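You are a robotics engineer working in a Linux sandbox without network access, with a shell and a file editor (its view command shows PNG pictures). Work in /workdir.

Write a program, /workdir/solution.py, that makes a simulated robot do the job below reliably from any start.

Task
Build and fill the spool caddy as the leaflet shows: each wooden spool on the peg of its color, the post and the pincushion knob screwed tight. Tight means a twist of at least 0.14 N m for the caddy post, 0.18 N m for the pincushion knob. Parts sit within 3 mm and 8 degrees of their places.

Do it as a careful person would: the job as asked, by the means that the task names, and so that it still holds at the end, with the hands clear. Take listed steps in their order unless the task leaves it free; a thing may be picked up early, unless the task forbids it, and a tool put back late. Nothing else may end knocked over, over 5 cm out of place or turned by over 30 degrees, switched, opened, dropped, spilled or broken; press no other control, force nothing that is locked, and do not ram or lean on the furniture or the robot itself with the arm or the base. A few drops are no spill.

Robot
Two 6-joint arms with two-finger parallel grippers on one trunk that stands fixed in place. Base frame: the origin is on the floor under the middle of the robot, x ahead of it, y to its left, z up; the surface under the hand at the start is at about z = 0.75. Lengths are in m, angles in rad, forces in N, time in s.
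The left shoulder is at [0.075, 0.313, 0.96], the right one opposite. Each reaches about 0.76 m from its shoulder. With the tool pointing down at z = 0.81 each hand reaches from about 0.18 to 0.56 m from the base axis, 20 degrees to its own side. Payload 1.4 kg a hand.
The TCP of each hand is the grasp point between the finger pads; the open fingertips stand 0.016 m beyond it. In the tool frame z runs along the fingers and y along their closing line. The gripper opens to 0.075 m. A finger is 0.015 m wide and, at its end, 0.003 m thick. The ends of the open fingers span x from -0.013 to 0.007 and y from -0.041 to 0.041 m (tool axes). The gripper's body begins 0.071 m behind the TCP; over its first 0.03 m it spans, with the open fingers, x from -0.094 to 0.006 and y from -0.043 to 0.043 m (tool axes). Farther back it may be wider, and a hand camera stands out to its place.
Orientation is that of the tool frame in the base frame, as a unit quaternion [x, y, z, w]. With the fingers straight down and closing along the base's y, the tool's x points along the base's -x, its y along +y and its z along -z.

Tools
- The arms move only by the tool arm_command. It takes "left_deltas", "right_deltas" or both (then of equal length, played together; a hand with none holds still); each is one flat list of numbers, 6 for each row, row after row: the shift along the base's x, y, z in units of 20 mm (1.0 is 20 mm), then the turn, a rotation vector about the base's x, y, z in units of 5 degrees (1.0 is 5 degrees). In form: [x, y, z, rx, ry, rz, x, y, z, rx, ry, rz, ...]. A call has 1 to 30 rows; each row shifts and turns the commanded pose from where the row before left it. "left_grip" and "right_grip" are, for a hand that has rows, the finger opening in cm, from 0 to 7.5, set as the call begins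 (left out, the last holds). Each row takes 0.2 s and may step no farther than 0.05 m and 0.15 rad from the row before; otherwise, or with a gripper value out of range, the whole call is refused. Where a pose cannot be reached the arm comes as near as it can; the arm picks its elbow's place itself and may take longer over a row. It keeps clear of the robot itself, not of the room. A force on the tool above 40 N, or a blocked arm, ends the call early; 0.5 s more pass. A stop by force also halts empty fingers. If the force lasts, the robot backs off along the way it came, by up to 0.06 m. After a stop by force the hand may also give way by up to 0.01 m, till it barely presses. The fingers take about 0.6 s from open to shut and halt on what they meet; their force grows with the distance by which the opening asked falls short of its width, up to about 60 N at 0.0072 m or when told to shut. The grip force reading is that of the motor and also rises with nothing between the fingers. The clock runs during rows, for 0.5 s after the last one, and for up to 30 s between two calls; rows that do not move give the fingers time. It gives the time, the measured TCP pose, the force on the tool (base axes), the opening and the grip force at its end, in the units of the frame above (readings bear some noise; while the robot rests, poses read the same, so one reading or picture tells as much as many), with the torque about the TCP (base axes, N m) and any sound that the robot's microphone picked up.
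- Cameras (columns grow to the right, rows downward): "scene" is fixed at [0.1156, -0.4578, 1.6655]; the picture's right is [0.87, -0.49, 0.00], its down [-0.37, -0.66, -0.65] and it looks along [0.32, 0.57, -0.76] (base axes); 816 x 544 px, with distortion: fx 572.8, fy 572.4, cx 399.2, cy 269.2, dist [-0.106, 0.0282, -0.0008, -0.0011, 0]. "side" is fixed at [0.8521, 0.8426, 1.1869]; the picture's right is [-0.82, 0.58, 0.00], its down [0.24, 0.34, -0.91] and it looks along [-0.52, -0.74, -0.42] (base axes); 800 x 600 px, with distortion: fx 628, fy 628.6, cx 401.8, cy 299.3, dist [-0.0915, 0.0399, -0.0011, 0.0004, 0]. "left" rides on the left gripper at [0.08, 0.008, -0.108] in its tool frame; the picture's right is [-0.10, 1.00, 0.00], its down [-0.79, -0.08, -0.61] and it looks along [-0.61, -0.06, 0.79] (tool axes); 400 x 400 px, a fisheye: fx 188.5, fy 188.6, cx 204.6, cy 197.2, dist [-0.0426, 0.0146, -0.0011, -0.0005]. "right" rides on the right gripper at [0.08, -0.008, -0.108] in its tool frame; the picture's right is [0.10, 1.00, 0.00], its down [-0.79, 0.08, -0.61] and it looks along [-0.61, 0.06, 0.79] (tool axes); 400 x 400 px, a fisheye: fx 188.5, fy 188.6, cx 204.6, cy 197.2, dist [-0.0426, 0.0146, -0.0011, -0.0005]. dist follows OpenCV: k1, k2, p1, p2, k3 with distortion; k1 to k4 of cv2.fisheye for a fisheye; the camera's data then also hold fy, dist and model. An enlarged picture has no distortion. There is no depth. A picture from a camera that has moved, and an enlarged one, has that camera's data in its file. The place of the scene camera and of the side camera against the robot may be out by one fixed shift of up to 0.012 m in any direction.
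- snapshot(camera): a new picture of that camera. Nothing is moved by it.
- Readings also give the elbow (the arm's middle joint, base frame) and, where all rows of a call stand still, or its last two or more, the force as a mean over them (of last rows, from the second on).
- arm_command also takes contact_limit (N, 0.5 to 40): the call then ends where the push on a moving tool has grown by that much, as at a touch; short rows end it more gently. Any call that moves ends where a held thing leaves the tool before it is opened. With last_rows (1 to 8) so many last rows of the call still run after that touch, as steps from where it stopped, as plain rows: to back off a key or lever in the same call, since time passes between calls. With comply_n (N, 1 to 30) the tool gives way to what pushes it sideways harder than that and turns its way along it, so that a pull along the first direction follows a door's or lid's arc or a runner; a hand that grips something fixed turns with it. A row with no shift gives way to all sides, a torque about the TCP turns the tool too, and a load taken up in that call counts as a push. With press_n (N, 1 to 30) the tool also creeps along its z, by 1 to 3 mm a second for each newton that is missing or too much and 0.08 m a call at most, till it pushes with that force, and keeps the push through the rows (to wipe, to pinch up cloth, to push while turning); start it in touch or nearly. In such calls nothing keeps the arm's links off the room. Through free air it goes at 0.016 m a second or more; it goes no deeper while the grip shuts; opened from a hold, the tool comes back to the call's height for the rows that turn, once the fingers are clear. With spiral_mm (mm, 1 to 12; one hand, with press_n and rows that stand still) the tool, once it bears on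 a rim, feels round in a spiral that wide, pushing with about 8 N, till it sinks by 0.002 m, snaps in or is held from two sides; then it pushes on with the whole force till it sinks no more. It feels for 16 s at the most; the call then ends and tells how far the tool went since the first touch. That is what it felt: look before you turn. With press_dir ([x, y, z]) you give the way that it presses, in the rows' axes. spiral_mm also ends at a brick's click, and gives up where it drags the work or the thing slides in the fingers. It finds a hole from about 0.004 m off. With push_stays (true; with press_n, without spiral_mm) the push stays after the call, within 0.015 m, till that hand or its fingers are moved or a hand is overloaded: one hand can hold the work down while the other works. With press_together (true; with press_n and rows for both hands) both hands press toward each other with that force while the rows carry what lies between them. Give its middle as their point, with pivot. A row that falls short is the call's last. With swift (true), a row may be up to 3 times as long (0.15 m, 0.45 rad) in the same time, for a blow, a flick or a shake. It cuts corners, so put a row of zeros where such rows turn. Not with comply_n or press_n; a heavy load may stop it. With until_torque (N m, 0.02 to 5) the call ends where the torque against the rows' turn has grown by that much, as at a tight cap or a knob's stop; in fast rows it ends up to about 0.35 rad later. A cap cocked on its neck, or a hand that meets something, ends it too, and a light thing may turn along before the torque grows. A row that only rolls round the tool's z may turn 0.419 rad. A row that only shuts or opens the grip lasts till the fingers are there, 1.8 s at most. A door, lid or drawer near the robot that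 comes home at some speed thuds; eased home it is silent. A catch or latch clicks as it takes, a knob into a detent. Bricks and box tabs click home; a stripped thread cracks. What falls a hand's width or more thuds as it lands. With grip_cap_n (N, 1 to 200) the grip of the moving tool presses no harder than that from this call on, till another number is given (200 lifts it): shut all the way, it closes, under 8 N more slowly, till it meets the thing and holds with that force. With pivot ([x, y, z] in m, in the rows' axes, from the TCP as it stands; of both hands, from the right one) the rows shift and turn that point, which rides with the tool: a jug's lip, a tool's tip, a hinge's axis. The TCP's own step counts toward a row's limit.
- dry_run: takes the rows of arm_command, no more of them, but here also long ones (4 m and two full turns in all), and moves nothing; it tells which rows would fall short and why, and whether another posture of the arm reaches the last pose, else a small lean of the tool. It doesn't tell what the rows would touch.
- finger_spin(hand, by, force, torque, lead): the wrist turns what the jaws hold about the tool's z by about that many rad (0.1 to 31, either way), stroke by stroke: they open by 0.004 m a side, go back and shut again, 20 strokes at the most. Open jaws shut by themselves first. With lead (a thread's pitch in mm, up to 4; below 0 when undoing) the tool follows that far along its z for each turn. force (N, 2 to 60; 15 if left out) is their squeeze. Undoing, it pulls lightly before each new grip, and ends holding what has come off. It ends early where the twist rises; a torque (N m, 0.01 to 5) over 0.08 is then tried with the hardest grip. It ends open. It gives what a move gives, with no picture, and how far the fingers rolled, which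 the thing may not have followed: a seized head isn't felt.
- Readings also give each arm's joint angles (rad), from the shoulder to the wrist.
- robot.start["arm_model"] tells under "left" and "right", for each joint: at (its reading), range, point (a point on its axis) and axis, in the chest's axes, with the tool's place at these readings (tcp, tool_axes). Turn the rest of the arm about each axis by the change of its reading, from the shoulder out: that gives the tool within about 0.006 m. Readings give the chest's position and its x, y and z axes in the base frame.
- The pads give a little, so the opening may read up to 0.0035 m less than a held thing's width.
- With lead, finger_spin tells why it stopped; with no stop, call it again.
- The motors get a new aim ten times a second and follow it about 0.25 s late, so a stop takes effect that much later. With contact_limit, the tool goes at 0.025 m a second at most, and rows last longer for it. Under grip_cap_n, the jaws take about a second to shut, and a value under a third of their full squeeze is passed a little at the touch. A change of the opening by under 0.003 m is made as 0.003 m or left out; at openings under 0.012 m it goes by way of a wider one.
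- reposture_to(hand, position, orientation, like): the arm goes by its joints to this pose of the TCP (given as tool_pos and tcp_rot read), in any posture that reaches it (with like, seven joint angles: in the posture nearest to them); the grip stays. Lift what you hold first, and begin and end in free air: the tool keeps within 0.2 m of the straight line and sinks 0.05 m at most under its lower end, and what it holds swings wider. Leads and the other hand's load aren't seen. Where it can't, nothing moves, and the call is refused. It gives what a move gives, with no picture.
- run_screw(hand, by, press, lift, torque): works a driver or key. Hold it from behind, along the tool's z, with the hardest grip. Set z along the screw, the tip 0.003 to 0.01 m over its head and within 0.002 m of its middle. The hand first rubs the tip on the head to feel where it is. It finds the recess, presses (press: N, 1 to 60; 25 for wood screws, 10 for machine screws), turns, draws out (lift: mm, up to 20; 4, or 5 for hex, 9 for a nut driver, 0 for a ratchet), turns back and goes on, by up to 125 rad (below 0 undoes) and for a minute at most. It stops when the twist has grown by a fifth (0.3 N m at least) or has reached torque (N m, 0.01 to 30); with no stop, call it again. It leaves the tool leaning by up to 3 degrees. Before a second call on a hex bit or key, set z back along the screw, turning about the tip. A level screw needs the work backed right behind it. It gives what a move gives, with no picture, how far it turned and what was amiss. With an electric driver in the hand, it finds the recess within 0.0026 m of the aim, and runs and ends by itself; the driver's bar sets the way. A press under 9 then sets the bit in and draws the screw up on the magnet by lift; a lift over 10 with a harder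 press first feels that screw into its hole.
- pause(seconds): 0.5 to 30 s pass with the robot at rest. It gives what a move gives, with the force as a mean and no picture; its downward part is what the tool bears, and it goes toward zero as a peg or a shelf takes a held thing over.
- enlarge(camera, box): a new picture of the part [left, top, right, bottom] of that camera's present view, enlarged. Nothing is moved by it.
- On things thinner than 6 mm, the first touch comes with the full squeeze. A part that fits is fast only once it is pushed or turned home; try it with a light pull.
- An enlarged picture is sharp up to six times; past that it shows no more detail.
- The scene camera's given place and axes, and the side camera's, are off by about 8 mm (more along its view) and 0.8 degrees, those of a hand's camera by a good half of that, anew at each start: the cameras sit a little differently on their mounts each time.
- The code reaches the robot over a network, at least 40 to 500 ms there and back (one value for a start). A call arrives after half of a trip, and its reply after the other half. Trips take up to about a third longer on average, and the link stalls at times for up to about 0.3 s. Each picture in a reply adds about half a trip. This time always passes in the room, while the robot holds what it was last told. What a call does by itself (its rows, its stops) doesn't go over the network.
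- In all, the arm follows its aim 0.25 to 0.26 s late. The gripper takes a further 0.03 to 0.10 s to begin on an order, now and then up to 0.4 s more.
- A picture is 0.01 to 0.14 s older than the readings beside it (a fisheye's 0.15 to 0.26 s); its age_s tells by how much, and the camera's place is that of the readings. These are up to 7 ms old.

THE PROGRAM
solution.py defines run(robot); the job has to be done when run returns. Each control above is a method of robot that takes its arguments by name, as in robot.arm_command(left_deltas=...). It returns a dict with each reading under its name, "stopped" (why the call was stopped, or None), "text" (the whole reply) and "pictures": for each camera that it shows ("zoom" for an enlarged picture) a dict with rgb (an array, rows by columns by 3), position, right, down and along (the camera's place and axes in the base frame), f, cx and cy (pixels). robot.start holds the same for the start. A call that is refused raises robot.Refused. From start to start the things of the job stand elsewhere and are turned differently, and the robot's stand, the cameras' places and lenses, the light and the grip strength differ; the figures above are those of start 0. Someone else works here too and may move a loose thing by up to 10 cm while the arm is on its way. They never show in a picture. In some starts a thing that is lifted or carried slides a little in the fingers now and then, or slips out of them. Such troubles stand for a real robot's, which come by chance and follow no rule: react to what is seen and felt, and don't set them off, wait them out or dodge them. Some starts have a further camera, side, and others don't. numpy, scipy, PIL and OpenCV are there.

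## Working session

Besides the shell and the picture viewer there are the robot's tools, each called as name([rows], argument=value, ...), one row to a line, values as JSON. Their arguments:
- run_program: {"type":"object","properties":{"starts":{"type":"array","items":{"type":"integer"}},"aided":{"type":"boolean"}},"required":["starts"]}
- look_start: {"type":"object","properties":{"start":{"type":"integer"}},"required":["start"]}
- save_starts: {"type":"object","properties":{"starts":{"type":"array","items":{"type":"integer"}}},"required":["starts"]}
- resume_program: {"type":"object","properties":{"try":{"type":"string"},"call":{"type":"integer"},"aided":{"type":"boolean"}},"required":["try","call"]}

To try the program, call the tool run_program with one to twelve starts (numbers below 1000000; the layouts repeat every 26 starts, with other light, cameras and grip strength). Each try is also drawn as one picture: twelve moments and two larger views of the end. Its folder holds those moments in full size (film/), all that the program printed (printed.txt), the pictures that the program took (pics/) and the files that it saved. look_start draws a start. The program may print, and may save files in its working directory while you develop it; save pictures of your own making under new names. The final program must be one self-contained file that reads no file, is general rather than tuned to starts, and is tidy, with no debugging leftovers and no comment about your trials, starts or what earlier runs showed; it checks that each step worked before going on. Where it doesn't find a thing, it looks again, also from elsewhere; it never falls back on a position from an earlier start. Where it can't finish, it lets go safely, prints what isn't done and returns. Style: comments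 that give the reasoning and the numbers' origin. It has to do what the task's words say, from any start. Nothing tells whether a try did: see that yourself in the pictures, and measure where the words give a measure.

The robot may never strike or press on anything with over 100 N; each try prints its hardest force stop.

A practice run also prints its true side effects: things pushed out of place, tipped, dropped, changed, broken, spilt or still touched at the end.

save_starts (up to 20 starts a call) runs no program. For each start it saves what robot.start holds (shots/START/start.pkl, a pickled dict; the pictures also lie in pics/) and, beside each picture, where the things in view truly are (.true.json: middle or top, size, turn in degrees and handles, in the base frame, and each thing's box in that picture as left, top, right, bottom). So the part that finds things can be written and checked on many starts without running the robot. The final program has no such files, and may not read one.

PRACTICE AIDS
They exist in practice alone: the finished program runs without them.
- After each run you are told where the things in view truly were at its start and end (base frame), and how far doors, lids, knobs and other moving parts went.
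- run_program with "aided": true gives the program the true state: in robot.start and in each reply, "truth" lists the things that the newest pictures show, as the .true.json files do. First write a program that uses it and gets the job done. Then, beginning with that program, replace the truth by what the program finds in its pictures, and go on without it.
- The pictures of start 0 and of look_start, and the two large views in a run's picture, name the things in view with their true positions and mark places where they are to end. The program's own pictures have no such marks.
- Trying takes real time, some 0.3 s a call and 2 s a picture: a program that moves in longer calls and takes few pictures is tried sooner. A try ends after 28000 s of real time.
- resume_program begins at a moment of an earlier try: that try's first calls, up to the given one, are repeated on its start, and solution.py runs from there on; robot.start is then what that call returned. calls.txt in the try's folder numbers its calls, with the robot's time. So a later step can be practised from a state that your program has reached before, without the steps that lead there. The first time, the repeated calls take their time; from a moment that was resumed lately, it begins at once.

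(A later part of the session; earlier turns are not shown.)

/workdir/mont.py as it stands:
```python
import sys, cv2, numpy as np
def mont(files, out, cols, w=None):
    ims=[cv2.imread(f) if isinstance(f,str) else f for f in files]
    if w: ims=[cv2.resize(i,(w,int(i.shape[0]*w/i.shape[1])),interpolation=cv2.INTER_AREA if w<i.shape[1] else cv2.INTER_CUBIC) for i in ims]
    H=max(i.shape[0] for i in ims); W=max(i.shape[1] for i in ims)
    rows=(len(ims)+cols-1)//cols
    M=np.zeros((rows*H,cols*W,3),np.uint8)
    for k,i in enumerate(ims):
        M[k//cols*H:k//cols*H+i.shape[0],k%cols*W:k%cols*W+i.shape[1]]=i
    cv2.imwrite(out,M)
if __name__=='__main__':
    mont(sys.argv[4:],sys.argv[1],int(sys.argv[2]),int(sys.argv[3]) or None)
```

```bash
cd /workdir && ls && wc -l exp/*.py *.py && cat exp/common.py exp/kin.py exp/arm.py
```

```text
cal.pkl
cal2.pkl
dump.py
exp
fingcal.py
mont.py
partcal.py
partcal2.py
partobs.pkl
pics
runs
shapecal.py
shots
solution.py
start0
t1.py
t2.py
t3.py
t4.py
t5.py
t6.py
v
   43 exp/arm.py
   33 exp/common.py
   25 exp/e1.py
   23 exp/e2.py
   40 exp/e3.py
   32 exp/e4.py
   33 exp/kin.py
  112 exp/vis.py
    9 dump.py
   50 fingcal.py
   12 mont.py
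   69 partcal.py
   25 partcal2.py
   51 shapecal.py
  141 solution.py
   16 t1.py
   13 t2.py
   32 t3.py
   34 t4.py
   10 t5.py
   23 t6.py
  826 total
import pickle, time
import numpy as np
from scipy.spatial.transform import Rotation as Rot
np.set_printoptions(precision=4, suppress=True, linewidth=200)
def rv(v): return Rot.from_rotvec(v).as_matrix()
def logr(R): return Rot.from_matrix(R).as_rotvec()
DOWN = np.diag([-1.0, 1.0, -1.0])
def tool_R(yaw, pitch):
    return rv([0,0,np.radians(yaw)]) @ rv([0,-np.radians(pitch),0]) @ DOWN
class Rec:
    def __init__(s, robot):
        s.r = robot; s.log = []; s.last = robot.start
        s.cmd = {h: s.pose(h) for h in ('left','right')}
    def pose(s, h):
        return np.array(s.last[h+'_tool_pos']), Rot.from_quat(s.last[h+'_tcp_rot']).as_matrix()
    def call(s, name, tag='', **k):
        t=time.time()
        r = getattr(s.r, name)(**k)
        if 'left_tool_pos' in r: s.last = r
        s.log.append((name, tag, k, {**r, 'pictures': {c: {a:b for a,b in p.items() if a!='rgb'} for c,p in r.get('pictures',{}).items()}}, time.time()-t))
        return r
    def move(s, h, p, R, tag='', step=0.03, astep=0.1, extra=0, **k):
        p0,R0 = s.cmd[h]
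        d = np.array(p)-p0; w = logr(R@R0.T)
        n = int(max(1, np.ceil(np.linalg.norm(d)/step), np.ceil(np.linalg.norm(w)/astep)))
        row = list(d/n/0.02)+list(np.degrees(w)/n/5)
        r = s.call('arm_command', tag, **{h+'_deltas': row*n+[0.0]*6*extra}, **k)
        s.cmd[h] = (np.array(p,float), R)
        pm,Rm = s.pose(h)
        print(tag, 't',r['clock'], 'err mm', (pm-p)*1000, 'deg', np.degrees(logr(Rm@R.T)), 'F', r[h+'_force'], r['stopped'], list(r['pictures']), 'real %.1f'%s.log[-1][-1])
        return r
    def save(s):
        pickle.dump(s.log, open('log.pkl','wb'))
JIDX = [0, 1, 3, 4, 5, 6]
def skew(a): return np.array([[0,-a[2],a[1]],[a[2],0,-a[0]],[-a[1],a[0],0]])
class Kin:
    def __init__(s, start, h):
        m = start['arm_model'][h]
        C = np.array(start['chest axes']).T; c = np.array(start['chest position'])
        s.q0 = np.array(m['at'])[JIDX]
        s.lim = np.array(m['range'])[JIDX]
        s.pt = np.array(m['point'])[JIDX] + [0,0,0.96]
        ax = np.array(m['axis'])[JIDX]; s.ax = ax/np.linalg.norm(ax,axis=1)[:,None]
        s.p0 = np.array(m['tcp']) + [0,0,0.96]
        s.R0 = Rot.from_matrix(np.array(m['tool_axes']).T).as_matrix()
        s.K = [skew(a) for a in s.ax]; s.K2=[k@k for k in s.K]
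    def fk(s, q, jac=False):
        R = np.eye(3); t = np.zeros(3); P=[]; A=[]
        for i in range(6):
            P.append(R@s.pt[i]+t); A.append(R@s.ax[i])
            d = q[i]-s.q0[i]
            Ri = np.eye(3)+np.sin(d)*s.K[i]+(1-np.cos(d))*s.K2[i]
            t = t + R@(s.pt[i]-Ri@s.pt[i]); R = R@Ri
        p = R@s.p0+t; R = R@s.R0
        if not jac: return p, R
        P=np.array(P); A=np.array(A)
        return p, R, np.vstack([np.cross(A, p-P).T, A.T]), P, A
    def ik(s, p, R, q):
        q = np.array(q,float)
        for it in range(60):
            p1,R1,J,_,_ = s.fk(q, True)
            e = np.r_[p-p1, logr(R@R1.T)]
            if np.linalg.norm(e)<1e-6: break
            dq = np.linalg.solve(J.T@J+1e-5*np.eye(6), J.T@e)
            q = np.clip(q+dq*min(1,0.3/np.abs(dq).max()), s.lim[:,0], s.lim[:,1])
        return q, np.linalg.norm(e)<1e-4
CAM_T = {'left': np.array([0.08,0.008,-0.108]), 'right': np.array([0.08,-0.008,-0.108])}
def cam_in_tool(start, h):
    p = np.array(start[h+'_tool_pos']); R = Rot.from_quat(start[h+'_tcp_rot']).as_matrix(); c = start['pictures'][h]
    return R.T@(c['position']-p), R.T@np.array([c['right'],c['down'],c['along']]).T
def proj_raw(c, Pc):
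    Pc=np.atleast_2d(Pc)
    if c['model']=='fisheye':
        r=np.hypot(Pc[:,0],Pc[:,1]); th=np.arctan2(r,Pc[:,2]); k=c['dist']
        d=th*(1+k[0]*th**2+k[1]*th**4+k[2]*th**6+k[3]*th**8)/np.maximum(r,1e-9)
        return np.c_[c['f']*Pc[:,0]*d+c['cx'], c['fy']*Pc[:,1]*d+c['cy']]
    x=Pc[:,0]/Pc[:,2]; y=Pc[:,1]/Pc[:,2]; r2=x*x+y*y; k=c['dist']; d=1+k[0]*r2+k[1]*r2*r2
    return np.c_[c['f']*x*d+c['cx'], c['fy']*y*d+c['cy']]
class Bot(Rec):
    def __init__(s, robot):
        Rec.__init__(s, robot)
        s.kin = {h: Kin(robot.start,h) for h in ('left','right')}
        s.qc = {h: s.kin[h].ik(*s.cmd[h], s.q(h))[0] for h in s.kin}
        s.cam = {h: cam_in_tool(robot.start,h) for h in s.kin}
    def q(s,h): return np.array(s.last[h+'_joint angles'])[JIDX]
    def rows(s,h,qs,tag='',**k):
        p0,R0 = s.cmd[h]; rows=[]
        for q in qs:
            p,R = s.kin[h].fk(q); rows += list((p-p0)/0.02)+list(np.degrees(logr(R@R0.T))/5); p0,R0=p,R
        r = s.call('arm_command', tag, **{h+'_deltas': [float(x) for x in rows]}, **k)
        s.cmd[h]=(p0,R0); s.qc[h]=np.array(qs[-1]); s.log[-1][3]['qc']=np.array(qs)
        return r
    def goq(s,h,q,tag='',extra=3,**k):
        q0=s.qc[h]; n=int(np.ceil(np.abs(q-q0).max()/0.06))+1
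        qs=[q0+(q-q0)*(i+1)/n for i in range(n)]+[q]*extra
        for i in range(0,len(qs),30): r=s.rows(h,qs[i:i+30],tag,**k)
        return r
    def look(s,name,centre,rad,tag=''):
        c=s.r.start['pictures'][name]
        if name in s.kin:
            p,R=s.pose(name); t=p+R@s.cam[name][0]; Rc=R@s.cam[name][1]
        else: t=c['position']; Rc=np.array([c['right'],c['down'],c['along']]).T
        Pc=(np.array(centre)-t)@Rc
        uv=proj_raw(c,Pc)[0]; m=c['f']*np.arctan(rad/np.linalg.norm(Pc))
        H,W=c['rgb'].shape[:2]
        box=[int(np.clip(uv[0]-m,0,W-20)),int(np.clip(uv[1]-m,0,H-20)),int(np.clip(uv[0]+m,20,W)),int(np.clip(uv[1]+m,20,H))]
        r=s.call('enlarge',tag,camera=name,box=box)
        s.log[-1][3]['pictures']['zoom']['rgb']=r['pictures']['zoom']['rgb']; s.log[-1][3]['last']={k:v for k,v in s.last.items() if k not in('pictures','truth','arm_model')}
        return r
```

```bash
cd /workdir && cat exp/vis.py && cat t3.py
```

```text
import cv2
class Shape:
    """lathes: list of (x, y, [(r, z, material), ...]) in mm; the material is that of the segment that ends at the point."""
    def __init__(s, lathes):
        seg=[]; mats=[]; circ=[]
        for x,y,prof in lathes:
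            k0=len(seg)
            for a,b in zip(prof[:-1],prof[1:]):
                seg.append((x,y,a[0],a[1],b[0],b[1])); mats.append(b[2])
            for i,p in enumerate(prof):
                if p[0]>0: circ.append((x,y,p[0],p[1],k0+i-1 if i else -1,k0+i if i<len(prof)-1 else -1))
        s.seg=np.array(seg)*1e-3; s.mats=mats
        d=s.seg[:,4:6]-s.seg[:,2:4]; s.len=np.hypot(*d.T); s.nrm=np.c_[d[:,1],-d[:,0]]/s.len[:,None]
        s.circ=np.array(circ)[:,:4]*1e-3; s.adj=np.array(circ)[:,4:].astype(int)
    def cast(s, o, D):
        """distance (in units of D) and segment of the first hit of the rays o + t D"""
        x,y,r0,z0,r1,z1=s.seg.T
        ox=o[0]-x; oy=o[1]-y; dx,dy,dz=D[:,0:1],D[:,1:2],D[:,2:3]
        flat=np.abs(z1-z0)<1e-7
        k=(r1-r0)/np.where(flat,1,z1-z0); rr=r0+k*(o[2]-z0)
        a=dx*dx+dy*dy-(k*dz)**2; b=ox*dx+oy*dy-rr*k*dz; c=ox*ox+oy*oy-rr*rr
        with np.errstate(all='ignore'):
            root=np.sqrt(b*b-a*c); best=np.full(a.shape,np.inf)
            for t in ((-b-root)/a,(-b+root)/a):
                u=(o[2]+t*dz-z0)/(z1-z0)
                best=np.where((u>=0)&(u<=1)&(t>0)&(t<best)&~flat,t,best)
            t=(z0-o[2])/dz; r=np.hypot(ox+t*dx,oy+t*dy)
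            best=np.where(flat&(t>0)&((r-r0)*(r-r1)<=0),t,best)
        i=best.argmin(1); t=best[np.arange(len(D)),i]
        return t,np.where(np.isfinite(t),i,-1)
    def edges(s, o, step):
        """points and tangents of the visible edges for an eye at o"""
        P=[];T=[];W=[];ID=[]
        for ci,((x,y,r,z),(i,j)) in enumerate(zip(s.circ,s.adj)):
            n=int(np.clip(2*np.pi*r/step,10,90)); a=(np.arange(n)+0.5)*2*np.pi/n; c,sn=np.cos(a),np.sin(a)
            p=np.c_[x+r*c,y+r*sn,np.full(n,z)]; v=o-p; vr=v[:,0]*c+v[:,1]*sn
            f=[vr*s.nrm[m,0]+v[:,2]*s.nrm[m,1]>0 for m in (i,j) if m>=0]
            if len(f)==1: keep=f[0]; w=np.ones(n)
            else:
                sil=f[0]^f[1]; sharp=s.mats[i]!=s.mats[j] ; crease=s.nrm[i]@s.nrm[j]<0.5
                keep=sil|(f[0]&f[1]&(sharp|crease)); w=np.where(sil|sharp,1,0.3)
            P.append(p[keep]);T.append(np.c_[-sn,c,0*c][keep]);W.append(w[keep]);ID.append(np.full(keep.sum(),ci))
        for si,((x,y,r0,z0,r1,z1),(nr,nz),L) in enumerate(zip(s.seg,s.nrm,s.len)):
            if nr<0.05: continue
            d=np.hypot(o[0]-x,o[1]-y); c=(r0-nz/nr*(o[2]-z0))/d
            if abs(c)>=1: continue
            n=max(1,int(round(L/step))); u=(np.arange(n)+0.5)/n
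            for a in np.arctan2(o[1]-y,o[0]-x)+np.array([-1,1])*np.arccos(c):
                e=np.array([np.cos(a),np.sin(a)]); r=r0+u*(r1-r0)
                P.append(np.c_[x+r*e[0],y+r*e[1],z0+u*(z1-z0)]); T.append(np.tile(np.r_[(r1-r0)*e,z1-z0]/L,(n,1))); W.append(np.full(n,min(1,L/step))); ID.append(np.full(n,1000+si))
        P=np.vstack(P);T=np.vstack(T);W=np.concatenate(W);ID=np.concatenate(ID)
        t,_=s.cast(o,P-o); keep=(1-t)*np.linalg.norm(P-o,axis=1)<0.0006
        return P[keep],T[keep],W[keep],ID[keep]
class View:
    def __init__(s, pic, R=None, t=None):
        s.rgb=pic['rgb']; s.f=pic['f']; s.c=np.array([pic['cx'],pic['cy']])
        s.R=Rot.from_matrix(np.array([pic['right'],pic['down'],pic['along']]).T).as_matrix() if R is None else R
        s.t=np.array(pic['position']) if t is None else t
        s.img=cv2.GaussianBlur(s.rgb.astype(np.float32),(0,0),0.7); s.h,s.w=s.rgb.shape[:2]; s.mask=None
    def proj(s,P):
        Q=(P-s.t)@s.R; return s.f*Q[...,:2]/Q[...,2:]+s.c
    def rays(s,uv):
        return np.c_[(uv-s.c)/s.f,np.ones(len(uv))]@s.R.T
    def sample(s,uv,img=None):
        uv=uv.astype(np.float32)
        return cv2.remap(s.img if img is None else img,uv[...,0],uv[...,1],cv2.INTER_LINEAR,borderMode=cv2.BORDER_REPLICATE)
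def measure(v,shape,R,p,reach,step_px=6):
    """world points, image normals, offsets to the nearest strong edge, weights"""
    o=(v.t-p)@R
    P,T,W,ID=shape.edges(o,step_px*np.linalg.norm(o)/v.f)
    P=P@R.T+p; T=T@R.T
    uv=v.proj(P); tn=v.proj(P+1e-4*T)-uv; tn/=np.linalg.norm(tn,axis=1)[:,None]+1e-12; n=np.c_[-tn[:,1],tn[:,0]]
    ok=(uv[:,0]>3)&(uv[:,1]>3)&(uv[:,0]<v.w-4)&(uv[:,1]<v.h-4)
    if v.mask is not None: ok&=v.sample(uv[None],v.mask)[0]<0.5
    P,uv,n,tn,W,ID=P[ok],uv[ok],n[ok],tn[ok],W[ok],ID[ok]
    if len(P)==0: return P,n,W,W,ID,uv
    ss=np.arange(-reach-1,reach+1.01,0.5)
    prof=sum(v.sample(uv[:,None]+ss[None,:,None]*n[:,None]+k*tn[:,None]) for k in (-1.5,0,1.5))/3
    g=np.linalg.norm(prof[:,2:]-prof[:,:-2],axis=2); ss=ss[1:-1]
    peak=(g[:,1:-1]>=g[:,2:])&(g[:,1:-1]>g[:,:-2])
    sc=np.where(peak,np.minimum(g[:,1:-1],25)*np.exp(-0.5*(ss[1:-1]/(0.6*reach))**2),0)
    i=sc.argmax(1)+1; k=np.arange(len(P)); a,b,c=g[k,i-1],g[k,i],g[k,i+1]
    off=ss[i]+0.25*np.clip((a-c)/np.minimum(a-2*b+c,-1e-6),-1,1)
    W=W*np.clip((b-3)/12,0,1)*(sc.max(1)>0)
    return P,n,off,W,ID,uv
def jac(v,P,n,p):
    Q=(P-v.t)@v.R
    g=np.c_[n,-(n*Q[:,:2]).sum(1)/Q[:,2]]*(v.f/Q[:,2:])@v.R.T
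    return np.c_[g,np.cross(P-p,g)]
def fit(v,shape,R,p,reaches=(12,8,5,3,2,2),sig=(0.01,0.1)):
    for reach in reaches:
        P,n,off,W,ID,uv=measure(v,shape,R,p,reach); J=jac(v,P,n,p); x=np.zeros(6)
        for it in range(6):
            e=off-J@x; sc=max(0.35,reach*0.5*0.6**it); w=W/(1+(e/sc)**2)
            H=J.T@(J*w[:,None])+np.diag([sig[0]**-2]*3+[sig[1]**-2]*3)
            x=np.linalg.solve(H,J.T@(w*off))
        p=p+x[:3]; R=rv(x[3:])@R
    e=off-J@x
    return R,p,(W*(np.abs(e)<0.8)).sum()/max(len(W),1),(e,W,ID,uv)
def draw(v,items,k=2):
    im=cv2.resize(v.rgb[...,::-1],None,fx=k,fy=k,interpolation=cv2.INTER_CUBIC)
    for shape,R,p in items:
        o=(v.t-p)@R; P=shape.edges(o,5*np.linalg.norm(o)/v.f)[0]
        for u in v.proj(P@R.T+p): cv2.circle(im,tuple(np.round(((u+0.5)*k-0.5)*16).astype(int).tolist()),14,(255,255,0),-1,cv2.LINE_AA,4)
    return im
COLS=['red','orange','yellow','green','blue','purple','white']
def base_shape(ring=66,disc=16.5,top=20,pr=3,ph=30,R=88,sr=3,sh=14,ch=1.0):
    L=[(0,0,[(0,0),(R,0,'w'),(R,top,'w'),(0,top,'w')]),(0,0,[(sr,top),(sr,top+sh-ch,'s'),(sr-ch,top+sh,'s'),(0,top+sh,'s')])]
    for i,c in enumerate(COLS):
        a=-np.pi/2+2*np.pi*i/7
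        L.append((ring*np.cos(a),ring*np.sin(a),[(disc,top+0.1),(pr,top+0.1,c),(pr,top+ph-ch,'p'),(pr-ch,top+ph,'p'),(0,top+ph,'p')]))
    return Shape(L)
for f in ('common','kin','arm','vis'): exec(open(f'exp/{f}.py').read())
from mont import mont
import itertools
def blobs(v):
    hsv=cv2.cvtColor(v.rgb,cv2.COLOR_RGB2HSV); H=hsv[...,0].astype(int); S=hsv[...,1]; V=hsv[...,2]
    ms={'green':(H>=50)&(H<=85)&(S>70),'blue':(H>=100)&(H<=118)&(S>80),'purple':(H>=124)&(H<=152)&(S>60),'yellow':(H>=22)&(H<=33)&(S>120)&(V>150),'red':((H<=3)|(H>=174))&(S>130)&(V>150),'orange':(H>=8)&(H<=16)&(S>140)&(V>200)}
    return {k:m.astype(np.float32) for k,m in ms.items()}
def coarse(v,R,p):
    ms=blobs(v); acc=0; uvs={}
    for k,m in ms.items():
        a=-np.pi/2+2*np.pi*COLS.index(k)/7; P=p+R@[0.066*np.cos(a),0.066*np.sin(a),0.02]
        uv=v.proj(P); rad=v.f*0.012/np.linalg.norm(P-v.t); b=cv2.GaussianBlur(m,(0,0),rad*0.7); uvs[k]=(P,uv,b,rad)
        g=np.stack(np.meshgrid(np.arange(-70,71,2),np.arange(-70,71,2)),-1); acc=acc+v.sample(uv+g,b)
    i=np.unravel_index(acc.argmax(),acc.shape); sh=g[i]
    d=np.linalg.norm(p-v.t); a=v.rays(v.proj(p)[None])[0]; b=v.rays((v.proj(p)+sh)[None])[0]
    w=np.cross(a/np.linalg.norm(a),b/np.linalg.norm(b))
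    return rv(w)@R, v.t+rv(w)@(p-v.t)
if __name__=='__main__':
  sh=base_shape(); res={}; ims=[]
  for s in (0,4,6):
    log=pickle.load(open(f'runs/005_start{s}/log.pkl','rb'))
    b=[t for t in log[0][3]['truth'] if t['name']=='caddy base'][0]
    R0=rv([0,0,np.radians(b['yaw'])]); p0=np.array(b['centre'][:2]+[0.75]); res[s]=[]; qc=None
    for name,tag,kw,r,dt in log:
        if 'qc' in r: qc=r['qc']
        if name!='enlarge': continue
        v=View(r['pictures']['zoom']); R,p=coarse(v,R0,p0)
        R,p,q,_=fit(v,sh,R,p,reaches=(12,10,8,6,5,3,2,2))
        res[s].append(dict(cam=kw['camera'],pic=r['pictures']['zoom'],R=R,p=p,q=q,last=r['last'],R0=R0,p0=p0,qc=qc))
        if s==0 and len(ims)<7: ims.append(draw(v,[(sh,R,p)],1.3))
    print(np.round([x['q'] for x in res[s]],2))
  pickle.dump(res,open('cal.pkl','wb')); mont(ims[2:5],'v/a.png',3)
```

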